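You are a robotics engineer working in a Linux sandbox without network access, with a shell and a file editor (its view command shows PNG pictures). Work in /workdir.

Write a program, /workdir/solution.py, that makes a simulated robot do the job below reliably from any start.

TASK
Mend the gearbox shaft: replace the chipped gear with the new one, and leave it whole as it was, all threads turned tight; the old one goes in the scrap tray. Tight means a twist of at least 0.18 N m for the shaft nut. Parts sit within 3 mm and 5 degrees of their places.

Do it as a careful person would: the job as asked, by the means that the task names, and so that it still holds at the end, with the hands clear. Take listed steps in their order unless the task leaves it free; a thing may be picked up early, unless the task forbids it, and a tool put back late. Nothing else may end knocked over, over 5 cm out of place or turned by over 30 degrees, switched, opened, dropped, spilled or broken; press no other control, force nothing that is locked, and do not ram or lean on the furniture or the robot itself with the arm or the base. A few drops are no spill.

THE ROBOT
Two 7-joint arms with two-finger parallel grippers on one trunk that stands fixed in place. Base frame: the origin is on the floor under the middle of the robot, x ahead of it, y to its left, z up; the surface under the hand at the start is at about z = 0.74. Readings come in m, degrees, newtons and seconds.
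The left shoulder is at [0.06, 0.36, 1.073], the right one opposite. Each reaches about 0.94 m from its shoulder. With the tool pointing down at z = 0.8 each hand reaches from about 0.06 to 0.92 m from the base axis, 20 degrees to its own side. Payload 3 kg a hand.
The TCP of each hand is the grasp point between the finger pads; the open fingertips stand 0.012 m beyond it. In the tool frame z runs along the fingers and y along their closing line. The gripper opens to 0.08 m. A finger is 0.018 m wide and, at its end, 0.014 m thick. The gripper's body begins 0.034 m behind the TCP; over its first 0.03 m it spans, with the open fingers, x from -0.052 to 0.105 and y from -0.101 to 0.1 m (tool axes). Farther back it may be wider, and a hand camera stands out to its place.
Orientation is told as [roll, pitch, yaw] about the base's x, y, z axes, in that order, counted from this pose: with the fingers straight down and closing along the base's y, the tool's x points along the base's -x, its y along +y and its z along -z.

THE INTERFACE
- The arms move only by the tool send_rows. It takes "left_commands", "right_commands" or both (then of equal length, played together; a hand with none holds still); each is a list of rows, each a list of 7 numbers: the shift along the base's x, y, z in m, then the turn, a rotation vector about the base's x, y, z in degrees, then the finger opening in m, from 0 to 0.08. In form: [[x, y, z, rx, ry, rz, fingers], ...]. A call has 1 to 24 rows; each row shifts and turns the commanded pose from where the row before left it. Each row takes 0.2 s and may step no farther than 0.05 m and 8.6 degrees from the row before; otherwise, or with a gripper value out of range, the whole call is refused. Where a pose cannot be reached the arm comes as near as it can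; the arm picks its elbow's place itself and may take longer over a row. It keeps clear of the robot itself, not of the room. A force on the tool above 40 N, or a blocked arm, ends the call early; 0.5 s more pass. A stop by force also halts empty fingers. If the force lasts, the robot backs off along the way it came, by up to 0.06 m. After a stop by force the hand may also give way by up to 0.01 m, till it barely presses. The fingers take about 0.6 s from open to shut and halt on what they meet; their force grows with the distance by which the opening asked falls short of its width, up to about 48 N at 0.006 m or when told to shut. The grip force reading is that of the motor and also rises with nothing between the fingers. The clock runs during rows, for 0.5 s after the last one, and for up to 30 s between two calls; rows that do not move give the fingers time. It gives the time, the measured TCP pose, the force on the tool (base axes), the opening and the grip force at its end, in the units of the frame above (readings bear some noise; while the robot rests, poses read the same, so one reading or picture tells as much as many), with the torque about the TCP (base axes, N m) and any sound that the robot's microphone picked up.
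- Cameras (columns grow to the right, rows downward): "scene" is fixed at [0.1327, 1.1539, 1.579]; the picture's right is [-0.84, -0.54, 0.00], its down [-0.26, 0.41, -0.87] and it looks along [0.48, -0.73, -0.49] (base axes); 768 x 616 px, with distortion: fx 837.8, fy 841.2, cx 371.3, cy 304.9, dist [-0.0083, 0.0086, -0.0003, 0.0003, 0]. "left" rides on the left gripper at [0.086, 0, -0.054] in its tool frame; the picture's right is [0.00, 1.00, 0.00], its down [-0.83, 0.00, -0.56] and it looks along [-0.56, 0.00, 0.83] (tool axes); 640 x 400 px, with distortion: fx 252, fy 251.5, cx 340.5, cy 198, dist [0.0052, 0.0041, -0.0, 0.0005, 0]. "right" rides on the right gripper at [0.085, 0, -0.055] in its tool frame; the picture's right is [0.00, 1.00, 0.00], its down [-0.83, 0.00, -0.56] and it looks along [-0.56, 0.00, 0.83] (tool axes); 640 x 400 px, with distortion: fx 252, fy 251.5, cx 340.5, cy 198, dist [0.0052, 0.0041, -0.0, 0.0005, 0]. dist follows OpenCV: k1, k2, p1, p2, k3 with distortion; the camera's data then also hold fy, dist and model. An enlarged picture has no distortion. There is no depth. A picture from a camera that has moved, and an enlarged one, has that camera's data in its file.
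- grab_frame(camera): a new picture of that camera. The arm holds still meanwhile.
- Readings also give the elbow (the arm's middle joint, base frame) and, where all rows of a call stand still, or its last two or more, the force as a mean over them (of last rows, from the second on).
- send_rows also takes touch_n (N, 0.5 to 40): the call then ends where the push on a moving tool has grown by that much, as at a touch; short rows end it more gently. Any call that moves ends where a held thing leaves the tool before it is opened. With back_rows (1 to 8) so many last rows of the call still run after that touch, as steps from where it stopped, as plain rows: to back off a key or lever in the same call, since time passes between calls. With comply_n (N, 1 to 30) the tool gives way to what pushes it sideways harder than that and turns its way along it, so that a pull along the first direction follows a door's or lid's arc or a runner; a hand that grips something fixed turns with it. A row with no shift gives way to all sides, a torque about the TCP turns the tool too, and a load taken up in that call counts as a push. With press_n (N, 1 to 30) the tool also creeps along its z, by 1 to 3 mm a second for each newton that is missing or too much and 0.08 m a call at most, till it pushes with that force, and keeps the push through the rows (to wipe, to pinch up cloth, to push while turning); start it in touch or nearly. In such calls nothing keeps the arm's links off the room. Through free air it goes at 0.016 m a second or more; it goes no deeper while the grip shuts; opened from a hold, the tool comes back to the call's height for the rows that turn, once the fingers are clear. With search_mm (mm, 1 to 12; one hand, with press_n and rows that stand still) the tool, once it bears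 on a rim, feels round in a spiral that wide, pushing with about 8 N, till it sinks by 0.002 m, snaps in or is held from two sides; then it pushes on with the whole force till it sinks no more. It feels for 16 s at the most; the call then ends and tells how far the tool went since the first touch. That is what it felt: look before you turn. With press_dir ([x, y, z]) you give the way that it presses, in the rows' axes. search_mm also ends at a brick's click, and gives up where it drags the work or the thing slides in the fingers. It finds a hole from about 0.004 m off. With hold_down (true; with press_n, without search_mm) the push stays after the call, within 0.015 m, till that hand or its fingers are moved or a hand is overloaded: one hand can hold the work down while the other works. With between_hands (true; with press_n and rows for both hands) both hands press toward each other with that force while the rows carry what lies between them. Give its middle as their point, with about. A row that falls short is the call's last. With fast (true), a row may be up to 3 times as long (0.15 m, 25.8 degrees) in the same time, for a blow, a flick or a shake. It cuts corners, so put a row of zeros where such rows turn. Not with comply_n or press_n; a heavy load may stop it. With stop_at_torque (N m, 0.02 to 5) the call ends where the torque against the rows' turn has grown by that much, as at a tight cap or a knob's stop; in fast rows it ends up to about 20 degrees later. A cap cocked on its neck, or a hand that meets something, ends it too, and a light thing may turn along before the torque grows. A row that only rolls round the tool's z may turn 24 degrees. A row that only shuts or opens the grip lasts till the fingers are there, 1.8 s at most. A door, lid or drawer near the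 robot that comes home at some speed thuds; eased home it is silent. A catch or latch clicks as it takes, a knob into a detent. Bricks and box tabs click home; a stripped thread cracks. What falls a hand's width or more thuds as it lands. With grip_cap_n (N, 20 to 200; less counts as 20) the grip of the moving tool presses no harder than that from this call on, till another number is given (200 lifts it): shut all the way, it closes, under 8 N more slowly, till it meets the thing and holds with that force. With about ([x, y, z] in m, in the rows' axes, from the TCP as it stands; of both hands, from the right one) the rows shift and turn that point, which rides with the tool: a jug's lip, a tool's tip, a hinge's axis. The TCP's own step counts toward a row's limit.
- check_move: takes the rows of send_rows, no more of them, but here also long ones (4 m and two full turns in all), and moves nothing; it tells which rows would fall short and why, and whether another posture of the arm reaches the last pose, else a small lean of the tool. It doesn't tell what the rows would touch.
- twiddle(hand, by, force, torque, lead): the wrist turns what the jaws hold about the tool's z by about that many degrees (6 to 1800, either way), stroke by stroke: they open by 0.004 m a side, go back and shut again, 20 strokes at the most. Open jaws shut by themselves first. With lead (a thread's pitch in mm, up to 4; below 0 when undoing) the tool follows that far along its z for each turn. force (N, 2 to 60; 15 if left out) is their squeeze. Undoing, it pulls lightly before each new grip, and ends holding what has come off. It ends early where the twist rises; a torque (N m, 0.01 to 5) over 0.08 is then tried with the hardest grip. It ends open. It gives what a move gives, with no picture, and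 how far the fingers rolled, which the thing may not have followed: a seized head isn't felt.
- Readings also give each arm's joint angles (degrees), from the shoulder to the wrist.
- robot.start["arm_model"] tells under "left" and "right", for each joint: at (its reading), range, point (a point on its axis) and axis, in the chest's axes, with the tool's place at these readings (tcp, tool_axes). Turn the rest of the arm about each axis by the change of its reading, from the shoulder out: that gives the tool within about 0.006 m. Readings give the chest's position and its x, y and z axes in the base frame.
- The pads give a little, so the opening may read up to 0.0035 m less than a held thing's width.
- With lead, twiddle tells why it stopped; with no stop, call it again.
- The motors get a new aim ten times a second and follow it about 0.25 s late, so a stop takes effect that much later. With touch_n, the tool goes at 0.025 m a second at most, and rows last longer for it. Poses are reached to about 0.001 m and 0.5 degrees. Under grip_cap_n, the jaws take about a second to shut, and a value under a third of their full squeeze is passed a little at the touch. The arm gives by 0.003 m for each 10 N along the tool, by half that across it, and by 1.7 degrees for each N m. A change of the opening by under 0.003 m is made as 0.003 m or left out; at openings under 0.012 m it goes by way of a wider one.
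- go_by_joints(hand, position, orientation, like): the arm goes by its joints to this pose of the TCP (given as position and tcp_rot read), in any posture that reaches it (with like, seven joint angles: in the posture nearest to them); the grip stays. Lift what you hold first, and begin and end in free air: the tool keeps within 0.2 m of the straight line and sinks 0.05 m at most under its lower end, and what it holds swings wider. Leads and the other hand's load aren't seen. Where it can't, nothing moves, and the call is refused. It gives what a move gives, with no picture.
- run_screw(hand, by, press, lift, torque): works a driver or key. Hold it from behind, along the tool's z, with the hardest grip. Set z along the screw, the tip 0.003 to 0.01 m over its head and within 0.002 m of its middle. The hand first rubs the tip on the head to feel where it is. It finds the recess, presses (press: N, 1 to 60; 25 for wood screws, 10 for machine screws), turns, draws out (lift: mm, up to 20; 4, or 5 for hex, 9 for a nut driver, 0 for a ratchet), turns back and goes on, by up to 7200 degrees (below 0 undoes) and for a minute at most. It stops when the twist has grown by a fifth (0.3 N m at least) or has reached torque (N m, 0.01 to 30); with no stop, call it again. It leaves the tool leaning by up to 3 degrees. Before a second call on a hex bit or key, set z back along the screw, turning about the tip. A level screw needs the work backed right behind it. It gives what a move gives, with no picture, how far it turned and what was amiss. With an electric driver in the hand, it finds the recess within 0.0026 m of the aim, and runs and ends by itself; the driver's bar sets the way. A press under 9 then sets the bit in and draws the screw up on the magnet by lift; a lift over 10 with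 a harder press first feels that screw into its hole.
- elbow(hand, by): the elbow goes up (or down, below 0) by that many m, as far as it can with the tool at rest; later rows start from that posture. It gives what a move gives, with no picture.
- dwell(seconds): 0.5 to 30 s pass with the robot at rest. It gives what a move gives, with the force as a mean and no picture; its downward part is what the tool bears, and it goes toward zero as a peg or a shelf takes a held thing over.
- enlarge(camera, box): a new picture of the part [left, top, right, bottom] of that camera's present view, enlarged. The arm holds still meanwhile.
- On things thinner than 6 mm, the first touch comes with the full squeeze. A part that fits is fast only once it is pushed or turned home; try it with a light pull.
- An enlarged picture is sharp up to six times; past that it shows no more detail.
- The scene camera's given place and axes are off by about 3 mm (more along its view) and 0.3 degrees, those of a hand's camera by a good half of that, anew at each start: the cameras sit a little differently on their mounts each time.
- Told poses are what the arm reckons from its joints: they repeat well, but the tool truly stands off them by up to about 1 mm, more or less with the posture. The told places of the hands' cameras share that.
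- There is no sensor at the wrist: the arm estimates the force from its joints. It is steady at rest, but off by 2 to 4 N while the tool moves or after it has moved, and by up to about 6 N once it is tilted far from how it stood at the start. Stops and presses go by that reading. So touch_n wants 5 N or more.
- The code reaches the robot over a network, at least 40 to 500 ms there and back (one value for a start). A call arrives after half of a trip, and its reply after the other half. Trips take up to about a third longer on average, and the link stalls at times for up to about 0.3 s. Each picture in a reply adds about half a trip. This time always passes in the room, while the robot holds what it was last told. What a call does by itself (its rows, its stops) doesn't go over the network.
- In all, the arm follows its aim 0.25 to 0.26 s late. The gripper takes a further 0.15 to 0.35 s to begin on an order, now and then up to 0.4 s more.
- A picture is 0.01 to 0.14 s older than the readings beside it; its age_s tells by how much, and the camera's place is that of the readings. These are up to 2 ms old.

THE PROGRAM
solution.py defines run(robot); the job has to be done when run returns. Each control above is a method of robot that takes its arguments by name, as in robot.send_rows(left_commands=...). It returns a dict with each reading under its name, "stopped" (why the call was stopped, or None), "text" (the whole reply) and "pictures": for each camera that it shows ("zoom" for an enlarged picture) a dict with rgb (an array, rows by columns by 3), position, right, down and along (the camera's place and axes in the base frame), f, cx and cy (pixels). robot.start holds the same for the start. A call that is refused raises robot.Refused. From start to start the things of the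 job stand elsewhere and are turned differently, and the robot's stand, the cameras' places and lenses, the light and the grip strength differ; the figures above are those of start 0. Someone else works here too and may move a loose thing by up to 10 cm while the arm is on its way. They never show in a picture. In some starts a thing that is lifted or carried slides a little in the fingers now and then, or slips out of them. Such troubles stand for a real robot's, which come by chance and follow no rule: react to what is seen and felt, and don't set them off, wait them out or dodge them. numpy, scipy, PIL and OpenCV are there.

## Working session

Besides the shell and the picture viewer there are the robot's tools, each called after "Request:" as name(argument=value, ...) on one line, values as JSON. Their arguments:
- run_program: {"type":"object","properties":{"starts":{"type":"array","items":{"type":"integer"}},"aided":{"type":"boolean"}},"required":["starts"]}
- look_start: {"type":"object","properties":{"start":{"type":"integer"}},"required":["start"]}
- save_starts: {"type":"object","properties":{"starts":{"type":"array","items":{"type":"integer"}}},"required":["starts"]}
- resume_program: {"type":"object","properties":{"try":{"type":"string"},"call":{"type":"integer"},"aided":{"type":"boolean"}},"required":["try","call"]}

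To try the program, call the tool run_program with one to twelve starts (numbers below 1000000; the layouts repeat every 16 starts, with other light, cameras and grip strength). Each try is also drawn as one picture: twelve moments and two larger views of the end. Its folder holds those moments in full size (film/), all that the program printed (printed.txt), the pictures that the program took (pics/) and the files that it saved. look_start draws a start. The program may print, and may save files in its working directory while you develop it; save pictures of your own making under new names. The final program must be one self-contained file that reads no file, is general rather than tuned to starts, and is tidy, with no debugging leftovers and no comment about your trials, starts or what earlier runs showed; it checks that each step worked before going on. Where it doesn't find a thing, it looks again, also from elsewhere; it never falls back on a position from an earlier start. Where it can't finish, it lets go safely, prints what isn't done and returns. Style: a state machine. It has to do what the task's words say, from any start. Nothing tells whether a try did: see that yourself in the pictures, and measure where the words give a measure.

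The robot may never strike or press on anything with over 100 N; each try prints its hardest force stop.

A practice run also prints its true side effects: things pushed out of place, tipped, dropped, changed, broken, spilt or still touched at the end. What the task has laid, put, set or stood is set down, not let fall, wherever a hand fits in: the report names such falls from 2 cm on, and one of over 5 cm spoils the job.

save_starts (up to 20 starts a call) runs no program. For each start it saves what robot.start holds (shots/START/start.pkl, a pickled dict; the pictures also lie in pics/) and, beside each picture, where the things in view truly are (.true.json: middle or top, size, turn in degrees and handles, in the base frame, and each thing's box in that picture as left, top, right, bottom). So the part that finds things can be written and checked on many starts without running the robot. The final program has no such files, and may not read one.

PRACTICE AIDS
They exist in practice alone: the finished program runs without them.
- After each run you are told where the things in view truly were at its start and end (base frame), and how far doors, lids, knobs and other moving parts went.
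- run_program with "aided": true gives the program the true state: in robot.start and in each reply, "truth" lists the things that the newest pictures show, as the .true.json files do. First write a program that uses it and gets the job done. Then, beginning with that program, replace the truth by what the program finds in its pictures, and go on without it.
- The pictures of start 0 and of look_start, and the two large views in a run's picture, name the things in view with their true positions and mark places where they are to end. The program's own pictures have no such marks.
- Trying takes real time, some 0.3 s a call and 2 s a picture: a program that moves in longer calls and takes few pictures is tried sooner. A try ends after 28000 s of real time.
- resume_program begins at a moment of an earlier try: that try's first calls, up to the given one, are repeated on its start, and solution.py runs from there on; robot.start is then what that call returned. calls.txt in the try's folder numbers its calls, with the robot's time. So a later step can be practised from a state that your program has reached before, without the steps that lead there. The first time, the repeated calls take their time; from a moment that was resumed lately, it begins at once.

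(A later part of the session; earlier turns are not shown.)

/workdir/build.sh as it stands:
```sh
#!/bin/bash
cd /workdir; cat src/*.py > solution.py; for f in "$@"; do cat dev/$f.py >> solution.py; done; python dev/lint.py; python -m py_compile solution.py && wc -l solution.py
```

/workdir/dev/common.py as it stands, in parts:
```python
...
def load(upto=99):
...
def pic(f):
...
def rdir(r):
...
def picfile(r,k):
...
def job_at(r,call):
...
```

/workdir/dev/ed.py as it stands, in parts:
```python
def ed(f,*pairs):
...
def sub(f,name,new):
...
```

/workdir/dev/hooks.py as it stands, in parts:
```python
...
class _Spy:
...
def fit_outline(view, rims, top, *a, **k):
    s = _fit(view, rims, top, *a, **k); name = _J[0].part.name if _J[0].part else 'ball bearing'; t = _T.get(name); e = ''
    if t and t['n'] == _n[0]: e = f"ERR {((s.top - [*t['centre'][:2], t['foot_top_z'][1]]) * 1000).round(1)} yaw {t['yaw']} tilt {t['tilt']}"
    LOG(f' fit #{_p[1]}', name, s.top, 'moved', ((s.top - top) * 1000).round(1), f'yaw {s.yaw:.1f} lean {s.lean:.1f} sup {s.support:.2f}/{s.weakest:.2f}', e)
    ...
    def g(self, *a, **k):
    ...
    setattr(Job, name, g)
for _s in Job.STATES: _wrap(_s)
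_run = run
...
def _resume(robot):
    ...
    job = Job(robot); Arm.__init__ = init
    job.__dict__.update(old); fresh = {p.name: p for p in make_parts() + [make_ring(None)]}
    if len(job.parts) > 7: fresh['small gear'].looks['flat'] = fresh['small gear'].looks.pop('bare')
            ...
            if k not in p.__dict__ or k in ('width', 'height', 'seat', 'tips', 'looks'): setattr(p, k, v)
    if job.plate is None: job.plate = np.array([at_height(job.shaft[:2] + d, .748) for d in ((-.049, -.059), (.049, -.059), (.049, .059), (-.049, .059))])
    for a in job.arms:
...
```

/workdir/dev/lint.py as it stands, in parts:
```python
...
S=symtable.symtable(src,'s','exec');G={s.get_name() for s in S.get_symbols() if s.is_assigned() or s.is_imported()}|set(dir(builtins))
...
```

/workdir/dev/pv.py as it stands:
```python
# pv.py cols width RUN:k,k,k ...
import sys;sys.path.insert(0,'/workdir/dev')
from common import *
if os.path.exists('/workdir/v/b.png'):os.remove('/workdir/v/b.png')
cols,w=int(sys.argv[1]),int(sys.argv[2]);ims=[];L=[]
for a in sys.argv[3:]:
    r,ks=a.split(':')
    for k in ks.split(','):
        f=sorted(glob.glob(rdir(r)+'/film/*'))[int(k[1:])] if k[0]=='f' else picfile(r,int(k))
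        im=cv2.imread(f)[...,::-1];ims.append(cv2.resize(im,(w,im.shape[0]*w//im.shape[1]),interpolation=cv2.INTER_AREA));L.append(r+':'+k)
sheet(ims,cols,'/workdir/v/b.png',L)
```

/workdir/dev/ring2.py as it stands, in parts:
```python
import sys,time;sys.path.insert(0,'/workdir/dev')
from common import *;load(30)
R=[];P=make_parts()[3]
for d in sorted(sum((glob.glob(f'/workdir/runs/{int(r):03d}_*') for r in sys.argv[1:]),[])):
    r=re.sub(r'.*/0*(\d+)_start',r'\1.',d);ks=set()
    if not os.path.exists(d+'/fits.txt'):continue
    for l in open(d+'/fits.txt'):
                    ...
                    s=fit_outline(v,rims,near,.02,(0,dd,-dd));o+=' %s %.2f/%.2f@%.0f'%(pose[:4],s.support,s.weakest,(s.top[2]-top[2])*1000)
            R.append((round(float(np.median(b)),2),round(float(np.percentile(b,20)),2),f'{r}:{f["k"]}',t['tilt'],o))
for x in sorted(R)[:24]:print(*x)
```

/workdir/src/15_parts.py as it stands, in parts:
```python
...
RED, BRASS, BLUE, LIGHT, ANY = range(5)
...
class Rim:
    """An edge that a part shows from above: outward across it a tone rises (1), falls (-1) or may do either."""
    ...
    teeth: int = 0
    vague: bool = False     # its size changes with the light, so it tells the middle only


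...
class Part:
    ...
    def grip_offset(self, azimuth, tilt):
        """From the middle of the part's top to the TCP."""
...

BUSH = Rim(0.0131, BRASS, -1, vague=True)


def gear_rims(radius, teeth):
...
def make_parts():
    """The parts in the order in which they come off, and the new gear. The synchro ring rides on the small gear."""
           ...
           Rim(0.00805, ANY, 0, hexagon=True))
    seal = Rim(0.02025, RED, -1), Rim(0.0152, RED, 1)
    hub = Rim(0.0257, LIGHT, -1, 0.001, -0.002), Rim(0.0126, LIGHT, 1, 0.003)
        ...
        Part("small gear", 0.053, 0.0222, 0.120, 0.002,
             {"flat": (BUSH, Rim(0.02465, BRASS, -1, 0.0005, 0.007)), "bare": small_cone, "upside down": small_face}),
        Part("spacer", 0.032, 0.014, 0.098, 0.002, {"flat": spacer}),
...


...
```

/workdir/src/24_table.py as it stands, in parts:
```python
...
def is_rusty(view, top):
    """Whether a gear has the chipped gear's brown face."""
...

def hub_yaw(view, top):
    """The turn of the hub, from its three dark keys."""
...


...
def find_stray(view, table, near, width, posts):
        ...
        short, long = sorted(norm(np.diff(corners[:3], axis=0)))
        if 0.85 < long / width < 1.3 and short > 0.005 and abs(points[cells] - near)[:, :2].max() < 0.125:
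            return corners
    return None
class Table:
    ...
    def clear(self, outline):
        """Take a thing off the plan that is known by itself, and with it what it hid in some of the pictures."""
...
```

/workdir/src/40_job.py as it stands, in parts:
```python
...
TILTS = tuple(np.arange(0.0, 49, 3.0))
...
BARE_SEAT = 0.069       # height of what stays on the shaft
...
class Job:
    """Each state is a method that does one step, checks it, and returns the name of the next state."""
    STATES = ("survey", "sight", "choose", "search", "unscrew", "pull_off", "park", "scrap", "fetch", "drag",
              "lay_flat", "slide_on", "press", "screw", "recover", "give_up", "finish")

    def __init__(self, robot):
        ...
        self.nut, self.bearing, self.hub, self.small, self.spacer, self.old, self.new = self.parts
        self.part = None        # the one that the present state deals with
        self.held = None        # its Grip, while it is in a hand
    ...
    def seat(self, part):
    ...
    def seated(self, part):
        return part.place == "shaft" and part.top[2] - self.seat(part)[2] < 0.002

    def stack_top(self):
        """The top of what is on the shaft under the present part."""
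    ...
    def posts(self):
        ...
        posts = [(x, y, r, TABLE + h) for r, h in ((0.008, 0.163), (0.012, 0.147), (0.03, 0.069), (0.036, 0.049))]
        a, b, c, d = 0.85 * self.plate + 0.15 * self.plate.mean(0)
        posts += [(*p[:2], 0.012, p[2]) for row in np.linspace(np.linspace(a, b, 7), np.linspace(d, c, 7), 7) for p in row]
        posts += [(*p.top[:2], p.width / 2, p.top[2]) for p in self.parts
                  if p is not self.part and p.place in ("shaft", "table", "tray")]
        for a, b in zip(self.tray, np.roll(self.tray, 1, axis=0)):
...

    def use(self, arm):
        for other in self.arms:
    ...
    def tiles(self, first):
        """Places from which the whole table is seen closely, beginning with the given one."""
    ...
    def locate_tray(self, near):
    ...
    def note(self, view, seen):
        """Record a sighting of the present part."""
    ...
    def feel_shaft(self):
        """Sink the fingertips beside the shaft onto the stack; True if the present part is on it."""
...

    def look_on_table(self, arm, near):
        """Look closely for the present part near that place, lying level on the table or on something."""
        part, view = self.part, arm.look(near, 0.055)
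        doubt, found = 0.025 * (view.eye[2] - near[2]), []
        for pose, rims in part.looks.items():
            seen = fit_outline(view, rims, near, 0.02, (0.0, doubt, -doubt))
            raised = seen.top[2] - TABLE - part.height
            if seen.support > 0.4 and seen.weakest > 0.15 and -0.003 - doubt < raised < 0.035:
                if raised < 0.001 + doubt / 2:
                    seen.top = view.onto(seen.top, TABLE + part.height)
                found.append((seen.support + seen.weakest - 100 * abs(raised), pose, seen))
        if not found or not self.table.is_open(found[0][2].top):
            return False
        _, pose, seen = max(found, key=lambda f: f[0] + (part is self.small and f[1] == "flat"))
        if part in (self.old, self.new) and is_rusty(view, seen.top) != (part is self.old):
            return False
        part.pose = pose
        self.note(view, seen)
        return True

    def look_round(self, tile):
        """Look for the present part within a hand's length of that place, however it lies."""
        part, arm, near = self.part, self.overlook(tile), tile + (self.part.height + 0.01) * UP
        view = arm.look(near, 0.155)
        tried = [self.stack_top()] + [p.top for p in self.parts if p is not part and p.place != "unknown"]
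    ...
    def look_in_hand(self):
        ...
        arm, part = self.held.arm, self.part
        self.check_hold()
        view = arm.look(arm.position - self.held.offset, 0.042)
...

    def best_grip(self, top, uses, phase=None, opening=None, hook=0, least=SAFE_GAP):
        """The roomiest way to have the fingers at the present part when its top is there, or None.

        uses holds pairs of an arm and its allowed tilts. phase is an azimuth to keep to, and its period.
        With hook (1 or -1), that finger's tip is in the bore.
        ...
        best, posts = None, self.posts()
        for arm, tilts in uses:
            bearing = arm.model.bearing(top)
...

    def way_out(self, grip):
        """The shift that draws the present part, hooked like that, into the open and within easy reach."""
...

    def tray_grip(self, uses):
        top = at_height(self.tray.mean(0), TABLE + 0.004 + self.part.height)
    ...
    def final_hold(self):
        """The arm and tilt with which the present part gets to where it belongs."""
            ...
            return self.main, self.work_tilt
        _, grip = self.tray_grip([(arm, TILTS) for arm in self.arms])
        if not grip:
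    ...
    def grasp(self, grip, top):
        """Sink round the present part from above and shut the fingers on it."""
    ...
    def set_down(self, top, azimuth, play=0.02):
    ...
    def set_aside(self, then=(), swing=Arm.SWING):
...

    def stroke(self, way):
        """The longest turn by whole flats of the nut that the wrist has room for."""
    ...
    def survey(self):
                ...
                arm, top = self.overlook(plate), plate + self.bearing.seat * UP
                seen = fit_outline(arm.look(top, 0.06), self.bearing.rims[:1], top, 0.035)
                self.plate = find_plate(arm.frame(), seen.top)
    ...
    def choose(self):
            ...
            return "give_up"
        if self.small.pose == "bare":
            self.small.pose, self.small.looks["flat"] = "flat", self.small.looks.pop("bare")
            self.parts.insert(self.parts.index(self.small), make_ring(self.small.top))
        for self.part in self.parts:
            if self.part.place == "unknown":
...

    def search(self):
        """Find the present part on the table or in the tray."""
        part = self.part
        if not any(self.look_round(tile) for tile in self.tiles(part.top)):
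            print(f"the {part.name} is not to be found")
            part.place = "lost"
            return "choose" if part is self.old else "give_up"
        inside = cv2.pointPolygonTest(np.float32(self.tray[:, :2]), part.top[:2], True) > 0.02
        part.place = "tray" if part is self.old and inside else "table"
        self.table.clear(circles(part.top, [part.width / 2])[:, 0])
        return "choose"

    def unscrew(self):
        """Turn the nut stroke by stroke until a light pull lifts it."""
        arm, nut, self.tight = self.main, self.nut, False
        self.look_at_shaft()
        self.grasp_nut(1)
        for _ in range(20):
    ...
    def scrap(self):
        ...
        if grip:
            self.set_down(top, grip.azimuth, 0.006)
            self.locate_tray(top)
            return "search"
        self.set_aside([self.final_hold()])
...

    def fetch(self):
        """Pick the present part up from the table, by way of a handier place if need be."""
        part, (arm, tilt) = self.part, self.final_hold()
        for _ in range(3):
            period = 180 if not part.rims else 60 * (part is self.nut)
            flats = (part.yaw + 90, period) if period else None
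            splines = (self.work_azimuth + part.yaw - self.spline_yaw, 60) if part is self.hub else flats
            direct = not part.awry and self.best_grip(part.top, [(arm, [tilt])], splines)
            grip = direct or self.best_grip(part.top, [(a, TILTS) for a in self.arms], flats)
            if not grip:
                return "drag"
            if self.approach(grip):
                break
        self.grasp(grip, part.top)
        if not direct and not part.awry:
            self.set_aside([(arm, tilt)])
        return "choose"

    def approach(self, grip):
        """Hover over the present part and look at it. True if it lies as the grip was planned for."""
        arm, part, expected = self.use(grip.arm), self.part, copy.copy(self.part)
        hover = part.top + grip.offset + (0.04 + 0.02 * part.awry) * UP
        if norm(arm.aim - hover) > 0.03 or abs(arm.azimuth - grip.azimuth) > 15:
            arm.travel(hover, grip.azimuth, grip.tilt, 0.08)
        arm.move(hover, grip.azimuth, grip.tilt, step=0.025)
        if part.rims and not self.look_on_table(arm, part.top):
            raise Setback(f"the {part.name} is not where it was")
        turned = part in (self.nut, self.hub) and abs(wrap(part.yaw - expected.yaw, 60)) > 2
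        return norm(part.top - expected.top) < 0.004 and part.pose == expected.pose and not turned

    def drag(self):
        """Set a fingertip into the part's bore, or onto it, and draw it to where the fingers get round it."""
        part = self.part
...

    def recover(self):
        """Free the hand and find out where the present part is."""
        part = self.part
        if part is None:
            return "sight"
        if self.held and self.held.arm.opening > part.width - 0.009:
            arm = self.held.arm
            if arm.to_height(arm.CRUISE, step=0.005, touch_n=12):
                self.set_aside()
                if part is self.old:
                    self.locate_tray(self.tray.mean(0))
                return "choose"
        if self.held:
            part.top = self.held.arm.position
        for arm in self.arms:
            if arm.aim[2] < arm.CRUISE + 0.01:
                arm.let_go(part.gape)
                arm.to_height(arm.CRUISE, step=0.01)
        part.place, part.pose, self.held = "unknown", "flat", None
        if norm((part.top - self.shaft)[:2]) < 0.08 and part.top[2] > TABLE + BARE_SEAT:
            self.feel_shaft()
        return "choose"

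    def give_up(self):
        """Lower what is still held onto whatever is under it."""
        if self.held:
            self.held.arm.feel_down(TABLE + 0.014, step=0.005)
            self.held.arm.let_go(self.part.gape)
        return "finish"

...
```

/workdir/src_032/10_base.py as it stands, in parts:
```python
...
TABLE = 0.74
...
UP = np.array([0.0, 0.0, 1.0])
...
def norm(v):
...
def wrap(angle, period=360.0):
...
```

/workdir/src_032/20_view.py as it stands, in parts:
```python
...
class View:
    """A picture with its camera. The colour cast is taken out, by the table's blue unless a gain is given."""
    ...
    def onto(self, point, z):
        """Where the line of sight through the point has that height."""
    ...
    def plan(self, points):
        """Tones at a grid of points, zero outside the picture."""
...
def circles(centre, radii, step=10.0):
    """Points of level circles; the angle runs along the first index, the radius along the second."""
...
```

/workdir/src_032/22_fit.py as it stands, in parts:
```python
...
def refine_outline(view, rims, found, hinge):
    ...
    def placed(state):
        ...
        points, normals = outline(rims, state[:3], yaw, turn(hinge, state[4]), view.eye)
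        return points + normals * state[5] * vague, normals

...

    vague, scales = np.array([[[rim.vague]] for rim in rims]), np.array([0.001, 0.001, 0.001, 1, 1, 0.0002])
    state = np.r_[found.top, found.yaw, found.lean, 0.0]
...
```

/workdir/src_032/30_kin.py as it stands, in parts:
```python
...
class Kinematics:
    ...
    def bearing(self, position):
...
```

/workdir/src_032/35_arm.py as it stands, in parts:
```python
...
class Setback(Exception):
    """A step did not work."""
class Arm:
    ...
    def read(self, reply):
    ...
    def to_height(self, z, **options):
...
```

```bash
cd /workdir && python - <<'E'
import sys;sys.path.insert(0,'dev')
from ed import *
ed(15,'''BUSH = Rim(0.0131, BRASS, -1, vague=True)
''','''BUSH = Rim(0.0131, BRASS, -1, vague=True)
RING = Rim(0.02465, BRASS, -1, 0.0005, 0.007)
''','''{"flat": (BUSH, Rim(0.02465, BRASS, -1, 0.0005, 0.007)), "bare"''','''{"flat": (BUSH, RING), "bare"''')
sub(15,'make_ring','''
def make_ring():
    """The synchro ring as a part of its own, for when it has come off its gear."""
    rims = Rim(0.0244, BRASS, -1, 0.0005, 0.007), Rim(0.0203, BRASS, 1, 0.0005, -0.007)
    return Part("synchro ring", 0.0485, 0.0075, 0.120, 0.0012, {"flat": rims}, "unknown")
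''')
ed(24,'''def hub_yaw(''','''def wears_ring(view, top):
    """Whether the synchro ring is on a gear; some of its brass shows even in glare."""
    return np.median(view.plan(circles(top, np.linspace(0.019, 0.025, 13)))[..., BRASS].max(1)) > 0.1


def hub_yaw(''',
'''        if 0.85 < long / width < 1.3 and short > 0.005 and abs(points[cells] - near)[:, :2].max() < 0.125:
''','''        whole, is_ring = abs(points[cells] - near)[:, :2].max() < 0.125, np.median(plan[cells, BRASS]) > 0.14
        if whole and not is_ring and 0.85 < long / width < 1.3 and short > 0.005:
''')
ed(40,'''        self.part = None        # the one''','''        self.ring = make_ring()
        self.part = None        # the one''',
'part.top[2] - self.seat(part)[2] < 0.002','part.top[2] - self.seat(part)[2] < 0.0028',
'''        if self.small.pose == "bare":
            self.small.pose, self.small.looks["flat"] = "flat", self.small.looks.pop("bare")
            self.parts.insert(self.parts.index(self.small), make_ring(self.small.top))
''','''        if self.small.pose == "bare":
            self.part_ring_from_gear()
''','''    def use(self, arm):''','''    def part_ring_from_gear(self):
        self.small.pose, self.small.looks["flat"] = "flat", self.small.looks.pop("bare")
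        self.parts.insert(self.parts.index(self.small), self.ring)
        self.ring.top = self.small.top

    def use(self, arm):''',
'''            self.set_down(top, grip.azimuth, 0.006)
            self.locate_tray(top)
''','''            self.set_down(top, grip.azimuth, 0.006)
''','''        a, b, c, d = 0.85 * self.plate + 0.15 * self.plate.mean(0)
        posts += [(*p[:2], 0.012, p[2]) for row in np.linspace(np.linspace(a, b, 7), np.linspace(d, c, 7), 7) for p in row]
''','''        a, b, c, d = 0.85 * self.plate + 0.15 * self.plate.mean(0)
        for row in np.linspace(np.linspace(a, b, 7), np.linspace(d, c, 7), 7):
            posts += [(*p[:2], 0.012, p[2]) for p in row]
''')
sub(40,'look_on_table','''
    def look_on_table(self, arm, near):
        """Look closely for the present part near that place, lying on the table or on something."""
        part, view = self.part, arm.look(near, 0.055)
        level, doubt, found = TABLE + part.height, 0.025 * (view.eye[2] - near[2]), []
        for (pose, rims), height in itertools.product(part.looks.items(), (level - near[2], 0.0, doubt, -doubt)):
            seen = fit_outline(view, rims, view.onto(near, near[2] + height), 0.02)
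            raised = seen.top[2] - level
            if seen.support + seen.weakest < 0.6 or seen.weakest < 0.14 or not -0.003 - doubt < raised < 0.035:
                continue
            if part is self.small and wears_ring(view, seen.top):
                pose = "flat"
            elif RING in rims or part in (self.old, self.new) and is_rusty(view, seen.top) != (part is self.old):
                continue
            if raised < 0.001 + doubt / 2:
                seen.top = view.onto(seen.top, level)
            if self.table.is_open(seen.top):
                leans = seen.support < 0.56 and raised > 0.002
                found.append((seen.support + seen.weakest - 100 * abs(raised), "leaning" if leans else pose, seen))
        if found:
            _, part.pose, seen = max(found, key=lambda find: find[0])
            self.note(view, seen)
        return bool(found)
''')
sub(40,'check_hold','''
    def holds(self, part):
        """Whether the fingers are shut on something as wide as that part."""
        return self.held and -0.004 < self.held.arm.opening - part.width < 0.003

    def check_hold(self):
        if not self.holds(self.part):
            raise Setback(f"the {self.part.name} is not in the fingers")
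''')
sub(40,'search','''
    def search(self):
        """Find the present part on the shaft, on the table or in the tray."""
        part = self.part
        if norm((part.top - self.shaft)[:2]) < 0.08 and part.top[2] > TABLE + BARE_SEAT and self.feel_shaft():
            return "choose"
        if norm((part.top - self.tray.mean(0))[:2]) < 0.2:
            self.locate_tray(self.tray.mean(0))
        if not any(self.look_round(tile) for tile in self.tiles(part.top)):
            print(f"the {part.name} is not to be found")
            part.place = "lost"
            return "choose" if part is self.old else "give_up"
        inside = cv2.pointPolygonTest(np.float32(self.tray[:, :2]), part.top[:2], True) > 0.02
        part.place = "tray" if part is self.old and inside else "table"
        self.table.clear(circles(part.top, [part.width / 2])[:, 0])
        return "choose"
''')
sub(40,'recover','''
    def recover(self):
        """Free the hand, so that the present part can be looked for and taken anew."""
        part = self.part
        if part is None:
            return "sight"
        if self.held:
            arm = self.held.arm
            part.place, part.top = "unknown", arm.position
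            if "bare" in part.looks and self.holds(self.ring) and not self.holds(part):
                self.part_ring_from_gear()
                part = self.part = self.ring
                self.held.offset = part.grip_offset(arm.azimuth, arm.tilt)
            if self.holds(part) and arm.to_height(arm.CRUISE, step=0.005, touch_n=12):
                self.set_aside()
                if part is self.old:
                    self.locate_tray(self.tray.mean(0))
                return "choose"
        self.free_hands()
        part.place, part.pose = "unknown", "flat"
        return "choose"
''')
sub(40,'give_up','''
    def give_up(self):
        if self.part:
            self.free_hands()
        return "finish"
''')
ed(40,'''    def stroke(self, way):''','''    def free_hands(self):
        """Lower whatever is held onto what is under it, let go, and rise."""
        if self.held and self.held.arm.opening > 0.004:
            self.held.arm.feel_down(min(self.held.arm.aim[2], TABLE + 0.014), step=0.005)
        self.held = None
        for arm in self.arms:
            if arm.aim[2] < arm.CRUISE + 0.01:
                arm.let_go(max(self.part.gape, arm.opening + 0.01))
                arm.to_height(arm.CRUISE, step=0.01)

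    def stroke(self, way):''')
sub(40,'fetch','''
    def fetch(self):
        """Pick the present part up from the table, by way of a handier place if need be."""
        part, (arm, tilt) = self.part, self.final_hold()
        for _ in range(3):
            period = 180 if not part.rims else 60 * (part is self.nut)
            flats = (part.yaw + 90, period) if period else None
            splines = (self.work_azimuth + part.yaw - self.spline_yaw, 60) if part is self.hub else flats
            direct = not part.awry and self.best_grip(part.top, [(arm, [tilt])], splines)
            grip = direct or self.best_grip(part.top, phase=flats)
            if (not grip or part.pose == "leaning") and self.best_hook():
                return "drag"
            grip = grip or self.best_grip(part.top, phase=flats, least=0.001)
            if not grip:
                raise Setback(f"the {part.name} is out of reach")
            if self.approach(grip):
                break
        self.grasp(grip, part.top)
        if not direct and not part.awry:
            self.set_aside([(arm, tilt)])
        return "choose"
''')
ed(40,'''        part = self.part
        hooks = [self.best_grip(part.top, [(arm, TILTS) for arm in self.arms], opening=0.08, hook=side, least=0.005)
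                 for side in (1, -1)]
        if not any(hooks):
            raise Setback(f"the {part.name} is out of reach")
        grip = max(filter(None, hooks), key=lambda g: g.merit)
''','''        part, grip = self.part, self.best_hook()
''','''    def way_out(self, grip):''','''    def best_hook(self):
        hooks = (self.best_grip(self.part.top, opening=0.08, hook=side, least=0.005) for side in (1, -1))
        return max(filter(None, hooks), key=lambda grip: grip.merit, default=None)

    def way_out(self, grip):''','def best_grip(self, top, uses, phase','def best_grip(self, top, uses=None, phase',
'''        for arm, tilts in uses:''','''        for arm, tilts in uses or [(arm, TILTS) for arm in self.arms]:''',
'''uses holds pairs of an arm and its allowed tilts.''','''uses limits it to pairs of an arm and its tilts.''',
'def tray_grip(self, uses):','def tray_grip(self, uses=None):','self.tray_grip([(arm, TILTS) for arm in self.arms])','self.tray_grip()',
'''    STATES = ("survey", "sight", "choose", "search", "unscrew", "pull_off", "park", "scrap", "fetch", "drag",
              "lay_flat", "slide_on", "press", "screw", "recover", "give_up", "finish")
''','')
ed('dev/hooks.py','for _s in Job.STATES:','for _s in "survey sight choose search unscrew pull_off park scrap fetch drag lay_flat slide_on press screw recover give_up finish".split():','make_ring(None)','make_ring()',
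"    if job.plate is None:","    if not hasattr(job.table, 'glimpsed'): job.table.glimpsed = job.table.bare\n    if job.plate is None:",
"    if not hasattr(job.table, 'glimpsed')","    if len(job.parts) > 7: job.ring = job.parts[3]\n    if not hasattr(job.table, 'glimpsed')")
E
./build.sh hooks
cat > dev/lot.py <<'E'
# offline look_on_table over all close looks
import sys,time;sys.path.insert(0,'/workdir/dev')
from common import *;load(40)
from multiprocessing import Pool
J=[]
for d in sorted(sum((glob.glob(f'/workdir/runs/{int(r):03d}_*') for r in sys.argv[1:]),[])):
    r=re.sub(r'.*/0*(\d+)_start',r'\1.',d);F={}
    for l in open(d+'/fits.txt'):
        f=eval(l)
        if f['truth'] and f['a'][:1]==[.02]:F.setdefault(f['k'],[]).append(f)
    J+=[(r,fs[1] if len(fs[0]['a'])==1 else fs[0]) for fs in F.values()]
class T:
    def is_open(s,p):return True
def one(j):
    r,f=j;t=f['truth'];job=Job.__new__(Job);job.parts=make_parts();job.nut,job.bearing,job.hub,job.small,job.spacer,job.old,job.new=job.parts;job.table=T();job.ring=make_ring()
    P=job.part=[p for p in job.parts+[job.ring] if p.name==f['name']][0]
    class A:
        def look(s,*a):
            v=View(pic(picfile(r,f['k'])));v.eye=np.array(f['eye']);return v
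    top=np.array([*t['centre'][:2],np.mean(t['foot_top_z'])+P.height/2]);there=norm((top-f['top'])[:2])<.02
    ok=job.look_on_table(A(),np.array(f['top']));tl=t['tilt']
    kind='other' if not there else 'flat' if tl<4 else 'flip' if tl>176 else 'edge' if 80<tl<100 else 'lean'
    e=(P.top-top)*1000 if ok else np.zeros(3)
    return (P.name,'far' if f['eye'][2]>1 else 'near',kind,P.pose if ok else '-'),(f'{r}:{f["k"]}',round(float(norm(e[:2])),1),round(float(e[2]),1))
R={}
for k,o in Pool(2).map(one,J):R.setdefault(k,[]).append(o)
for k,a in sorted(R.items()):print(*k,len(a),max(a,key=lambda x:x[1]),max(a,key=lambda x:abs(x[2])))
E
time python dev/lot.py 26 29 32
```

```text
1477 solution.py
ball bearing far flat - 1 ('26.5:16', 0.0, 0.0) ('26.5:16', 0.0, 0.0)
ball bearing far flat flat 7 ('26.5:18', 1.7, 0.0) ('26.14:20', 0.3, 0.0)
ball bearing far flip flat 2 ('32.10:16', 1.1, 0.0) ('32.10:16', 1.1, 0.0)
ball bearing near flat flat 23 ('29.12:39', 1.7, 0.0) ('26.1:42', 0.7, 0.0)
ball bearing near flip flat 1 ('32.10:40', 1.0, 0.0) ('32.10:40', 1.0, 0.0)
chipped gear far edge - 1 ('32.14:31', 0.0, 0.0) ('32.14:31', 0.0, 0.0)
chipped gear far flat cone up 2 ('26.6:25', 1.9, 0.1) ('29.11:32', 1.9, -3.9)
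chipped gear far flat flat 33 ('29.15:26', 4.4, -3.9) ('26.1:28', 3.1, -3.9)
chipped gear far flip cone up 1 ('32.9:23', 1.0, -3.9) ('32.9:23', 1.0, -3.9)
chipped gear far lean cone up 4 ('32.14:34', 4.6, -5.3) ('32.14:34', 4.6, -5.3)
chipped gear far other - 17 ('26.6:38', 0.0, 0.0) ('26.6:38', 0.0, 0.0)
chipped gear near flat flat 35 ('26.15:22', 5.1, 0.1) ('26.2:27', 2.2, 3.6)
chipped gear near lean cone up 1 ('32.14:39', 3.8, -5.3) ('32.14:39', 3.8, -5.3)
chipped gear near lean flat 1 ('32.14:36', 4.5, -5.3) ('32.14:36', 4.5, -5.3)
chipped gear near lean leaning 3 ('32.14:45', 5.7, -3.0) ('32.14:35', 3.3, -5.3)
chipped gear near other - 2 ('29.11:24', 0.0, 0.0) ('29.11:24', 0.0, 0.0)
new gear far flat flat 89 ('26.11:15', 2.6, 0.1) ('26.1:15', 1.4, 0.1)
new gear far flip upside down 1 ('32.8:28', 0.9, 0.1) ('32.8:28', 0.9, 0.1)
new gear far lean leaning 4 ('32.13:43', 6.7, -1.8) ('32.13:34', 5.7, -7.9)
new gear far lean upside down 2 ('32.13:40', 6.3, -7.9) ('32.13:33', 3.6, -7.9)
new gear far other - 6 ('32.0:13', 0.0, 0.0) ('32.0:13', 0.0, 0.0)
new gear near flat flat 42 ('29.12:31', 1.8, 0.1) ('26.1:29', 0.8, 0.1)
new gear near flip upside down 1 ('32.8:29', 0.7, 0.1) ('32.8:29', 0.7, 0.1)
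new gear near lean - 3 ('32.13:35', 0.0, 0.0) ('32.13:35', 0.0, 0.0)
new gear near other - 1 ('26.5:29', 0.0, 0.0) ('26.5:29', 0.0, 0.0)
shaft nut far flat flat 15 ('29.5:41', 2.3, 0.0) ('26.1:47', 1.5, 0.0)
shaft nut far flip flat 3 ('32.10:59', 1.5, 0.0) ('32.11:18', 1.2, -8.0)
shaft nut far other - 5 ('32.1:18', 0.0, 0.0) ('32.1:18', 0.0, 0.0)
shaft nut far other flat 2 ('32.1:22', 284.1, 0.0) ('32.1:22', 284.1, 0.0)
shaft nut far other leaning 5 ('32.0:25', 581.7, 731.0) ('32.0:25', 581.7, 731.0)
shaft nut near flat flat 33 ('32.4:40', 1.9, 0.0) ('26.1:45', 0.7, 0.0)
shaft nut near flip flat 2 ('32.10:63', 1.2, 0.0) ('32.10:60', 1.0, 0.0)
shaft nut near other - 1 ('29.8:37', 0.0, 0.0) ('29.8:37', 0.0, 0.0)
small gear far flat bare 1 ('32.0:49', 0.6, 0.1) ('32.0:49', 0.6, 0.1)
small gear far flat flat 15 ('26.1:35', 1.4, 0.1) ('26.1:35', 1.4, 0.1)
small gear far other - 54 ('32.7:37', 0.0, 0.0) ('32.7:37', 0.0, 0.0)
small gear near flat flat 35 ('29.12:35', 2.0, 0.1) ('26.1:33', 0.8, 0.1)
spacer far flat flat 4 ('32.8:37', 1.1, 0.0) ('32.0:42', 0.6, 0.0)
spacer far other - 1 ('29.6:44', 0.0, 0.0) ('29.6:44', 0.0, 0.0)
spacer far other leaning 1 ('29.6:35', 126.7, 6.9) ('29.6:35', 126.7, 6.9)
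spacer near flat flat 26 ('29.12:33', 1.5, 0.0) ('26.1:31', 0.9, 0.0)
spacer near other - 1 ('32.0:40', 0.0, 0.0) ('32.0:40', 0.0, 0.0)
synchro hub far flat flat 35 ('26.2:45', 1.6, 0.0) ('26.15:35', 0.7, 0.0)
synchro hub far flip flat 1 ('32.0:29', 0.8, 0.0) ('32.0:29', 0.8, 0.0)
synchro hub far lean flat 1 ('32.11:23', 1.3, -9.0) ('32.11:23', 1.3, -9.0)
synchro hub near flat flat 55 ('29.12:37', 1.5, 0.0) ('26.1:40', 1.3, 0.0)
synchro hub near other - 1 ('26.2:43', 0.0, 0.0) ('26.2:43', 0.0, 0.0)
real	2m37.431s
user	4m30.171s
sys	0m16.847s
```

```bash
cd /workdir && python dev/pv.py 4 380 26.5:15,16,18 32.1:22 32.5:55 32.14:72 32.11:18,23; grep -E "fit #(15|16|17|18) " runs/026_start5/log.txt | cut -c1-170
```

```text
[99 195]  fit #15 ball bearing [0.6387 0.3842 0.7395] moved [  2.9  -0.5 -25.5] yaw -0.0 sup 0.45/0.00 ERR [  1.7   0.2 -15.5] yaw -60.0 tilt 0
[100 195]  fit #16 ball bearing [0.6386 0.3839 0.7497] moved [ -0.1  -0.3 -15.3] yaw -0.0 sup 0.64/0.29 ERR [ 1.6 -0.1 -5.3] yaw -60.0 tilt 0
[100 195]  fit #16 ball bearing [0.6052 0.3921 0.752 ] moved [-30.6   7.4 -13. ] yaw -0.0 sup 0.06/0.04 ERR [-31.8   8.1  -3. ] yaw -60.0 tilt 0
[100 195]  fit #16 ball bearing [0.6747 0.3781 0.7145] moved [ 38.9  -6.6 -50.5] yaw 0.1 sup 0.06/0.05 ERR [ 37.7  -5.9 -40.5] yaw -60.0 tilt 0
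[102 198]  fit #17 ball bearing [0.6394 0.3845 0.7528] moved [-20.6 -15.5 -12.2] yaw 0.0 sup 0.46/0.43 ERR [ 2.4  0.5 -2.2] yaw -60.0 tilt 0
[103 198]  fit #18 ball bearing [0.6384 0.3842 0.7504] moved [ -1.6  -0.8 -14.6] yaw -0.0 sup 0.83/0.66 ERR [ 1.4  0.2 -4.6] yaw -60.0 tilt 0
```

View /workdir/v/b.png

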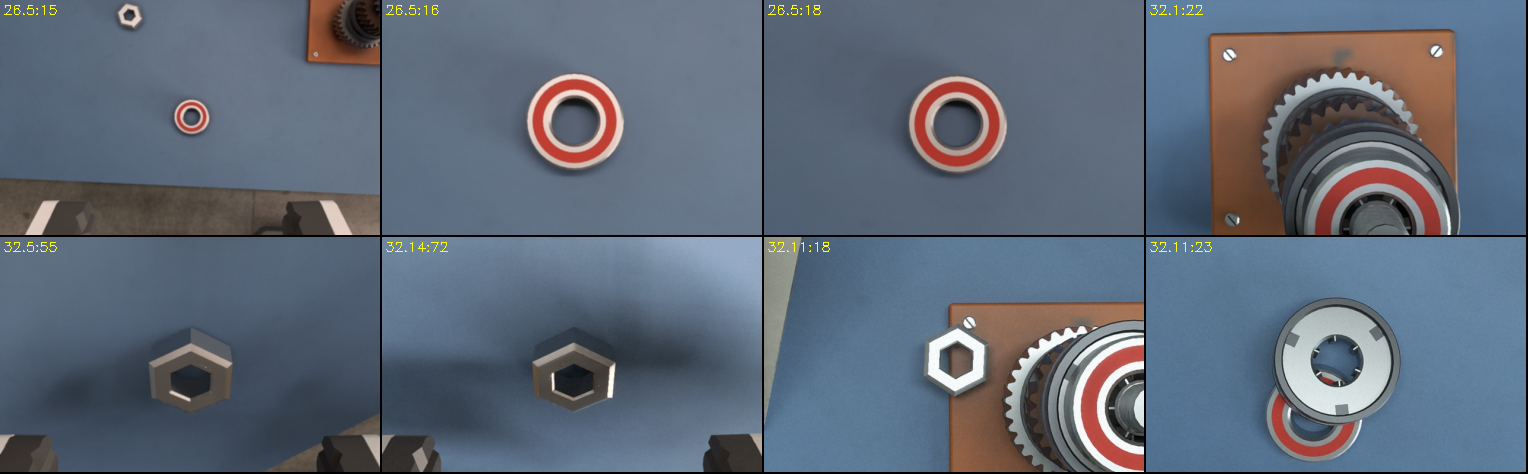

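```bash
cd /workdir && python - <<'E'
import sys;sys.path.insert(0,'dev')
from ed import *
ed(15,'''    vague: bool = False     # its size changes with the light, so it tells the middle only
''','''    spread: int = 0         # light and blur shift it outward (1) or inward (-1), by an unknown amount
''','BUSH = Rim(0.0131, BRASS, -1, vague=True)\n','BUSH = Rim(0.0131, BRASS, -1, spread=1)\nSEAL = Rim(0.02025, RED, -1)    # all that shows of the bearing under the nut\n',
'seal = Rim(0.02025, RED, -1), Rim(0.0152, RED, 1)','seal = Rim(SEAL.radius, RED, -1, spread=1), Rim(0.0152, RED, 1, spread=-1)')
ed(22,'state[5] * vague','state[5] * spread','vague, scales = np.array([[[rim.vague]]','spread, scales = np.array([[[rim.spread]]')
p='/workdir/src/40_job.py';s=open(p).read().replace('self.bearing.rims[:1]','[SEAL]');open(p,'w').write(s)
sub(40,'look_on_table','''
    def judge(self, view, pose, seen):
        """The pose of the present part, given a fit of its rims for that pose; None if it is something else."""
        part, is_narrow = self.part, self.part in (self.nut, self.spacer)
        if seen.support + seen.weakest < 0.6 or seen.weakest < 0.14 or is_narrow and seen.support < 0.48:
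            return None
        sight = np.linspace(seen.top, view.onto(seen.top, self.stack_top()[2]), 20)
        if norm((sight - self.shaft)[:, :2]).min() < 0.03 or not self.table.is_open(seen.top):
            return None
        if part in (self.old, self.new) and is_rusty(view, seen.top) != (part is self.old):
            return None
        if part is self.small and wears_ring(view, seen.top):
            pose = "flat"
        elif RING in part.looks[pose]:
            return None
        return pose if seen.support > 0.56 or is_narrow else "leaning"

    def look_on_table(self, arm, near):
        """Look closely for the present part near that place, lying on the table or on something."""
        part, view = self.part, arm.look(near, 0.055)
        level, doubt, finds = TABLE + part.height, 0.025 * (view.eye[2] - near[2]), []
        for pose, z in itertools.product(part.looks, (level, near[2], near[2] + doubt, near[2] - doubt)):
            seen = fit_outline(view, part.looks[pose], view.onto(near, z), 0.02)
            raised, pose = seen.top[2] - level, self.judge(view, pose, seen)
            if pose and -0.003 - doubt < raised < 0.035:
                if raised < 0.001 + doubt / 2:
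                    seen.top = view.onto(seen.top, level + 0.005 * (pose == "leaning"))
                finds.append((seen.support + seen.weakest - 100 * abs(raised) - (pose == "leaning"), pose, seen))
        if finds:
            _, part.pose, seen = max(finds, key=lambda find: find[0])
            self.note(view, seen)
        return bool(finds)
''')
sub(40,'approach','''
    def approach(self, grip):
        """Hover over the present part and look at it. True if it lies as the grip was planned for."""
        arm, part, expected = self.use(grip.arm), self.part, copy.copy(self.part)
        hover = part.top + grip.offset + (0.04 + 0.02 * part.awry) * UP
        if norm(arm.aim - hover) > 0.03 or abs(arm.azimuth - grip.azimuth) > 15:
            arm.travel(hover, grip.azimuth, grip.tilt, 0.08)
        for place in hover, hover + 0.05 * UP:
            arm.move(place, grip.azimuth, grip.tilt, step=0.025)
            if not part.rims or self.look_on_table(arm, part.top):
                turned = part in (self.nut, self.hub) and abs(wrap(part.yaw - expected.yaw, 60)) > 2
                return norm(part.top - expected.top) < 0.004 and part.pose == expected.pose and not turned
        raise Setback(f"the {part.name} is not where it was")
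''')
ed('dev/lot.py',"    class A:","""    st=[l.split()[:2] for l in open(rdir(r)+'/states.txt')];j0=job_at(r,[a for a,b in st if b=='unscrew'][0]);job.shaft=j0.shaft;job.table=j0.table
    for p in job.parts:p.top=job.seat(p);p.place='table' if p is not job.spacer else 'shaft'
    class A:""","round(float(e[2]),1))","round(float(e[2]),1),*S[-1:])","    ok=job.look","    S=[];job.note=lambda v,s:(S.append((round(float(s.support),2),round(float(s.weakest),2))),Job.note(job,v,s))\n    ok=job.look",
"max(a,key=lambda x:x[1]),max(a,key=lambda x:abs(x[2])))","max(a,key=lambda x:x[1])[:2],max(a,key=lambda x:abs(x[2]))[:3:2],sorted(x[3] for x in a if x[3:])[:3])")
E
./build.sh hooks; python dev/lot.py 26 29 32 | grep -v "other -"; python dev/inhand.py bearing 26 29 32
```

```text
1488 solution.py
ball bearing far flat flat 8 ('26.5:18', 1.8) ('26.14:20', 0.0) [(1.0, 1.0), (1.0, 1.0), (1.0, 1.0)]
ball bearing far flip flat 2 ('32.10:16', 1.1) ('32.10:16', 0.0) [(1.0, 1.0), (1.0, 1.0)]
ball bearing near flat flat 23 ('29.12:39', 1.7) ('26.1:42', 0.0) [(1.0, 1.0), (1.0, 1.0), (1.0, 1.0)]
ball bearing near flip flat 1 ('32.10:40', 1.0) ('32.10:40', 0.0) [(0.88, 0.88)]
chipped gear far edge - 1 ('32.14:31', 0.0) ('32.14:31', 0.0) []
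chipped gear far flat cone up 1 ('29.11:32', 1.9) ('29.11:32', -3.9) [(0.64, 0.29)]
chipped gear far flat flat 33 ('29.15:26', 4.4) ('26.1:28', -3.9) [(0.6, 0.3), (0.62, 0.34), (0.62, 0.34)]
chipped gear far flat leaning 1 ('26.6:25', 2.4) ('26.6:25', 5.1) [(0.34, 0.27)]
chipped gear far flip cone up 1 ('32.9:23', 1.0) ('32.9:23', -3.9) [(0.91, 0.89)]
chipped gear far lean leaning 4 ('32.14:34', 4.3) ('32.14:34', -0.4) [(0.38, 0.23), (0.4, 0.3), (0.41, 0.32)]
chipped gear near flat flat 35 ('26.15:22', 5.1) ('26.2:27', 3.6) [(0.7, 0.68), (0.71, 0.71), (0.72, 0.54)]
chipped gear near lean leaning 5 ('32.14:36', 7.6) ('32.14:45', -3.0) [(0.34, 0.32), (0.37, 0.36), (0.38, 0.29)]
new gear far flat flat 89 ('26.11:15', 2.6) ('26.1:15', 0.1) [(0.89, 0.88), (0.9, 0.88), (0.91, 0.89)]
new gear far flip upside down 1 ('32.8:28', 0.9) ('32.8:28', 0.1) [(0.88, 0.75)]
new gear far lean leaning 6 ('32.13:43', 6.7) ('32.13:33', -2.9) [(0.36, 0.36), (0.38, 0.23), (0.38, 0.25)]
new gear near flat flat 42 ('29.12:31', 1.8) ('26.1:29', 0.1) [(0.83, 0.71), (0.85, 0.7), (0.85, 0.84)]
new gear near flip upside down 1 ('32.8:29', 0.7) ('32.8:29', 0.1) [(0.8, 0.61)]
new gear near lean - 3 ('32.13:35', 0.0) ('32.13:35', 0.0) []
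shaft nut far flat flat 15 ('29.5:41', 2.3) ('26.1:47', 0.0) [(0.65, 0.55), (0.85, 0.75), (0.86, 0.75)]
shaft nut far flip flat 3 ('32.10:59', 1.5) ('32.11:18', -8.0) [(0.86, 0.82), (0.89, 0.84), (0.94, 0.86)]
shaft nut near flat flat 33 ('32.4:40', 1.9) ('26.1:45', 0.0) [(0.5, 0.18), (0.58, 0.36), (0.6, 0.55)]
shaft nut near flip flat 2 ('32.10:63', 1.2) ('32.10:60', 0.0) [(0.58, 0.25), (0.66, 0.61)]
small gear far flat bare 1 ('32.0:49', 0.6) ('32.0:49', 0.1) [(0.81, 0.75)]
small gear far flat flat 15 ('26.1:35', 1.4) ('26.1:35', 0.1) [(0.69, 0.66), (0.7, 0.39), (0.71, 0.59)]
small gear near flat flat 35 ('29.12:35', 2.0) ('26.1:33', 0.1) [(0.65, 0.3), (0.72, 0.55), (0.73, 0.59)]
spacer far flat flat 4 ('32.8:37', 1.1) ('32.0:42', 0.0) [(0.8, 0.77), (0.84, 0.82), (0.86, 0.79)]
spacer near flat flat 26 ('29.12:33', 1.5) ('26.1:31', 0.0) [(0.72, 0.59), (0.77, 0.55), (0.79, 0.75)]
synchro hub far flat flat 35 ('26.2:45', 1.6) ('26.15:35', 0.0) [(0.82, 0.64), (0.83, 0.82), (0.85, 0.71)]
synchro hub far flip flat 1 ('32.0:29', 0.8) ('32.0:29', 0.0) [(0.8, 0.8)]
synchro hub far lean flat 1 ('32.11:23', 1.3) ('32.11:23', -9.0) [(0.73, 0.52)]
synchro hub near flat flat 55 ('29.12:37', 1.5) ('26.1:40', 0.0) [(0.71, 0.54), (0.73, 0.68), (0.76, 0.64)]
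26.3 16 ball bearing [-0.6  0.5  0.5] lean 2.3 2 1.00/1.00
ball bearing 48 [0.2  0.09 0.14 0.11 0.1  1.   0.17] [0.35 0.55 0.29 0.4  0.37 0.01 0.01]
```

```bash
cd /workdir && python - <<'E'
import sys;sys.path.insert(0,'dev')
from ed import *
sub(40,'search','''
    def search(self):
        """Find the present part on the shaft, on the table or in the tray."""
        part = self.part
        if norm((part.top - self.shaft)[:2]) < 0.08 and part.top[2] > TABLE + BARE_SEAT and self.feel_shaft():
            return "choose"
        if norm((part.top - self.tray.mean(0))[:2]) < 0.2:
            self.locate_tray(self.tray.mean(0))
        if any(self.look_round(tile) for tile in self.tiles(part.top)):
            inside = cv2.pointPolygonTest(np.float32(self.tray[:, :2]), part.top[:2], True) > 0.02
            part.place = "tray" if part is self.old and inside else "table"
            self.table.clear(circles(part.top, [part.width / 2])[:, 0])
        elif not self.feel_shaft():
            print(f"the {part.name} is not to be found")
            part.place = "lost"
        return "give_up" if part.place == "lost" and part is not self.old else "choose"
''')
E
cat dev/rs.py; python dev/rs.py 32.13 | tr '\n' ';' | cut -c1-1500; echo; python dev/rs.py 32.14 | tr '\n' ';' | cut -c1-1200; echo; python dev/rs.py 32.0 | tr '\n' ';' | cut -c1-1500
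```

```text
# rs.py RUN : list ; rs.py [+devfile] RUN:CALL[:code] ...
import sys,subprocess;sys.path.insert(0,'/workdir/dev')
from common import *
A=sys.argv[1:]
if ':' not in A[-1]:
    for r in A:print(r,';'.join(' '.join(l.split()[:3]) for l in open(rdir(r)+'/states.txt')))
    sys.exit()
subprocess.run(['/workdir/build.sh','hooks']+[a[1:] for a in A if a[0]=='+'])
for a in A:
    if a[0]=='+':continue
    r,c,*act=a.split(':',2);l=[l for l in open(rdir(r)+'/states.txt') if l.startswith(c+' ')][0].strip()
    open('/workdir/solution.py','a').write(f'_RESUME.append(({l!r}, {"".join(act)!r}))\n');print(os.path.basename(rdir(r)),*l.split()[:3])
32.13 15 sight -;24 search new_gear;27 unscrew shaft_nut;78 park shaft_nut;85 pull_off ball_bearing;92 park ball_bearing;98 pull_off synchro_hub;106 park synchro_hub;111 pull_off small_gear;117 park small_gear;123 pull_off spacer;129 park spacer;134 pull_off chipped_gear;140 scrap chipped_gear;146 fetch chipped_gear;154 scrap chipped_gear;162 search chipped_gear;167 fetch new_gear;167 drag new_gear;176 search new_gear;179 fetch new_gear;186 slide_on new_gear;190 recover new_gear;192 search new_gear;201 fetch new_gear;204 recover new_gear;206 search new_gear;209 fetch new_gear;212 recover new_gear;214 search new_gear;217 fetch new_gear;221 recover new_gear;223 search new_gear;230 fetch new_gear;237 recover new_gear;239 search new_gear;243 fetch new_gear;243 drag new_gear;243 recover new_gear;243 search new_gear;246 fetch new_gear;246 drag new_gear;246 recover new_gear;246 search new_gear;249 fetch new_gear;249 drag new_gear;249 recover new_gear;249 search new_gear;252 fetch new_gear;252 drag new_gear;252 recover new_gear;252 search new_gear;255 fetch new_gear;255 drag new_gear;255 recover new_gear;255 search new_gear;258 fetch new_gear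;258 drag new_gear;258 recover new_gear;258 search new_gear;261 fetch new_gear;261 drag new_gear;261 recover new_gear;261 search new_gear;264 fetch new_gear;264 drag new_gear;264 recover new_gear;264 search new_gear;267 fetch new_gear;267 drag new_gear;267 recover new_gear;267 search new_gear;270 fetch new_gear;270 drag new_gear;270 recover new_g

32.14 15 sight -;24 search new_gear;35 unscrew shaft_nut;86 park shaft_nut;93 pull_off ball_bearing;101 park ball_bearing;107 pull_off synchro_hub;115 park synchro_hub;120 pull_off small_gear;125 park small_gear;130 pull_off spacer;136 recover spacer;143 pull_off spacer;149 park spacer;154 pull_off chipped_gear;160 scrap chipped_gear;164 recover chipped_gear;170 search chipped_gear;189 fetch chipped_gear;189 drag chipped_gear;197 search chipped_gear;200 fetch chipped_gear;206 recover chipped_gear;208 search chipped_gear;212 fetch chipped_gear;216 recover chipped_gear;218 search chipped_gear;222 fetch chipped_gear;226 recover chipped_gear;228 search chipped_gear;232 fetch chipped_gear;240 scrap chipped_gear;248 search chipped_gear;254 fetch new_gear;261 slide_on new_gear;269 fetch spacer;276 slide_on spacer;284 fetch small_gear;290 slide_on small_gear;298 fetch synchro_hub;304 slide_on synchro_hub;305 recover synchro_hub;310 search synchro_hub;313 fetch synchro_hub;319 slide_on synchro_hub;326 fetch ball_bearing;332 slide_on ball_bearing;339 press ball_bearing;344 fetch shaft_nut;351 slide_on shaft_nut;355 recover shaft_nut;357 search shaft_nut;360 fetch shaft_nut;363 recover shaft_

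32.0 15 sight -;24 search new_gear;32 fetch new_gear;32 drag new_gear;34 recover new_gear;36 search new_gear;47 unscrew shaft_nut;97 park shaft_nut;102 recover shaft_nut;106 search shaft_nut;109 pull_off ball_bearing;116 park ball_bearing;121 pull_off synchro_hub;128 park synchro_hub;133 recover synchro_hub;136 search synchro_hub;139 pull_off small_gear;144 park small_gear;150 pull_off spacer;156 park spacer;161 pull_off chipped_gear;166 scrap chipped_gear;172 fetch chipped_gear;180 scrap chipped_gear;187 search chipped_gear;190 fetch new_gear;198 slide_on new_gear;206 fetch spacer;209 recover spacer;211 search spacer;214 fetch spacer;226 fetch spacer;233 slide_on spacer;241 fetch small_gear;248 slide_on small_gear;252 recover small_gear;254 search small_gear;257 search synchro_ring;263 fetch small_gear;263 drag small_gear;263 recover small_gear;263 search small_gear;298 give_up small_gear;298 finish small_gear;
```

```bash
cd /workdir && python dev/rs.py '32.2:127:name="recover"' '32.13:192:stop_at("fetch","spacer")' '32.0:254:stop_at("fetch","bearing")' '32.14:197:stop_at("fetch","new")'
```

```text
1488 solution.py
032_start2 127 park small_gear
032_start13 192 search new_gear
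032_start0 254 search small_gear
032_start14 197 search chipped_gear
```

Request:
resume_program(try="032_start2", call=127, aided=true)

```text
start 2: the program ran to its end; ended at 699 s after 239 calls; force stops 0; side effects: none; picture: runs/033_start2/film.png
truly, at the start (base frame, m): large gear middle [0.77, 0.17, 0.778], turned -90.0 degrees; synchro hub middle [0.77, 0.17, 0.795], turned -90.0 degrees; brass synchro ring middle [0.77, 0.17, 0.805], turned -90.0 degrees; new gear middle [0.628, 0.014, 0.751], turned -79.0 degrees; black spacer middle [0.77, 0.17, 0.831], turned -90.0 degrees; small gear middle [0.77, 0.17, 0.849], turned -90.0 degrees; brass synchro ring middle [0.77, 0.17, 0.856], turned -90.0 degrees; synchro hub middle [0.77, 0.17, 0.866], turned -90.0 degrees; ball bearing middle [0.77, 0.17, 0.88], turned -90.0 degrees; shaft nut middle [0.77, 0.17, 0.895], turned -90.0 degrees; chipped gear middle [0.77, 0.17, 0.813], turned -90.0 degrees; scrap tray top [0.82, -0.13, 0.744], turned -90.0 degrees
truly, at the end (base frame, m): large gear middle [0.77, 0.17, 0.778], turned -90.0 degrees; synchro hub middle [0.77, 0.17, 0.795], turned -90.0 degrees; brass synchro ring middle [0.77, 0.17, 0.805], turned -90.0 degrees; new gear middle [0.77, 0.17, 0.813], turned -66.0 degrees; black spacer middle [0.77, 0.17, 0.831], turned -84.0 degrees; small gear middle [0.77, 0.17, 0.849], turned -84.0 degrees; brass synchro ring middle [0.77, 0.17, 0.856], turned -83.0 degrees; synchro hub middle [0.77, 0.17, 0.866], turned -90.0 degrees; ball bearing middle [0.77, 0.17, 0.88], turned -81.0 degrees; shaft nut middle [0.77, 0.17, 0.895], turned -70.0 degrees; chipped gear middle [0.819, -0.132, 0.755], turned -147.0 degrees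; scrap tray top [0.82, -0.13, 0.744], turned -90.0 degrees; leaflet middle [0.924, 0.465, 0.873], turned -109.0 degrees; top left locker door middle [0.804, -0.651, 1.357], turned to 0.0 degrees (shut 0.0, open 105.0)
truly, parts that move: top left locker door turns from 0 (shut) to 105 (open) degrees: 0 at the start, 0 to 0 on the way, 0 at the end
slide_on: the new gear is not in the fingers
slide_on: the synchro ring is not in the fingers
Done
calls 366 sim 699 real 380
```

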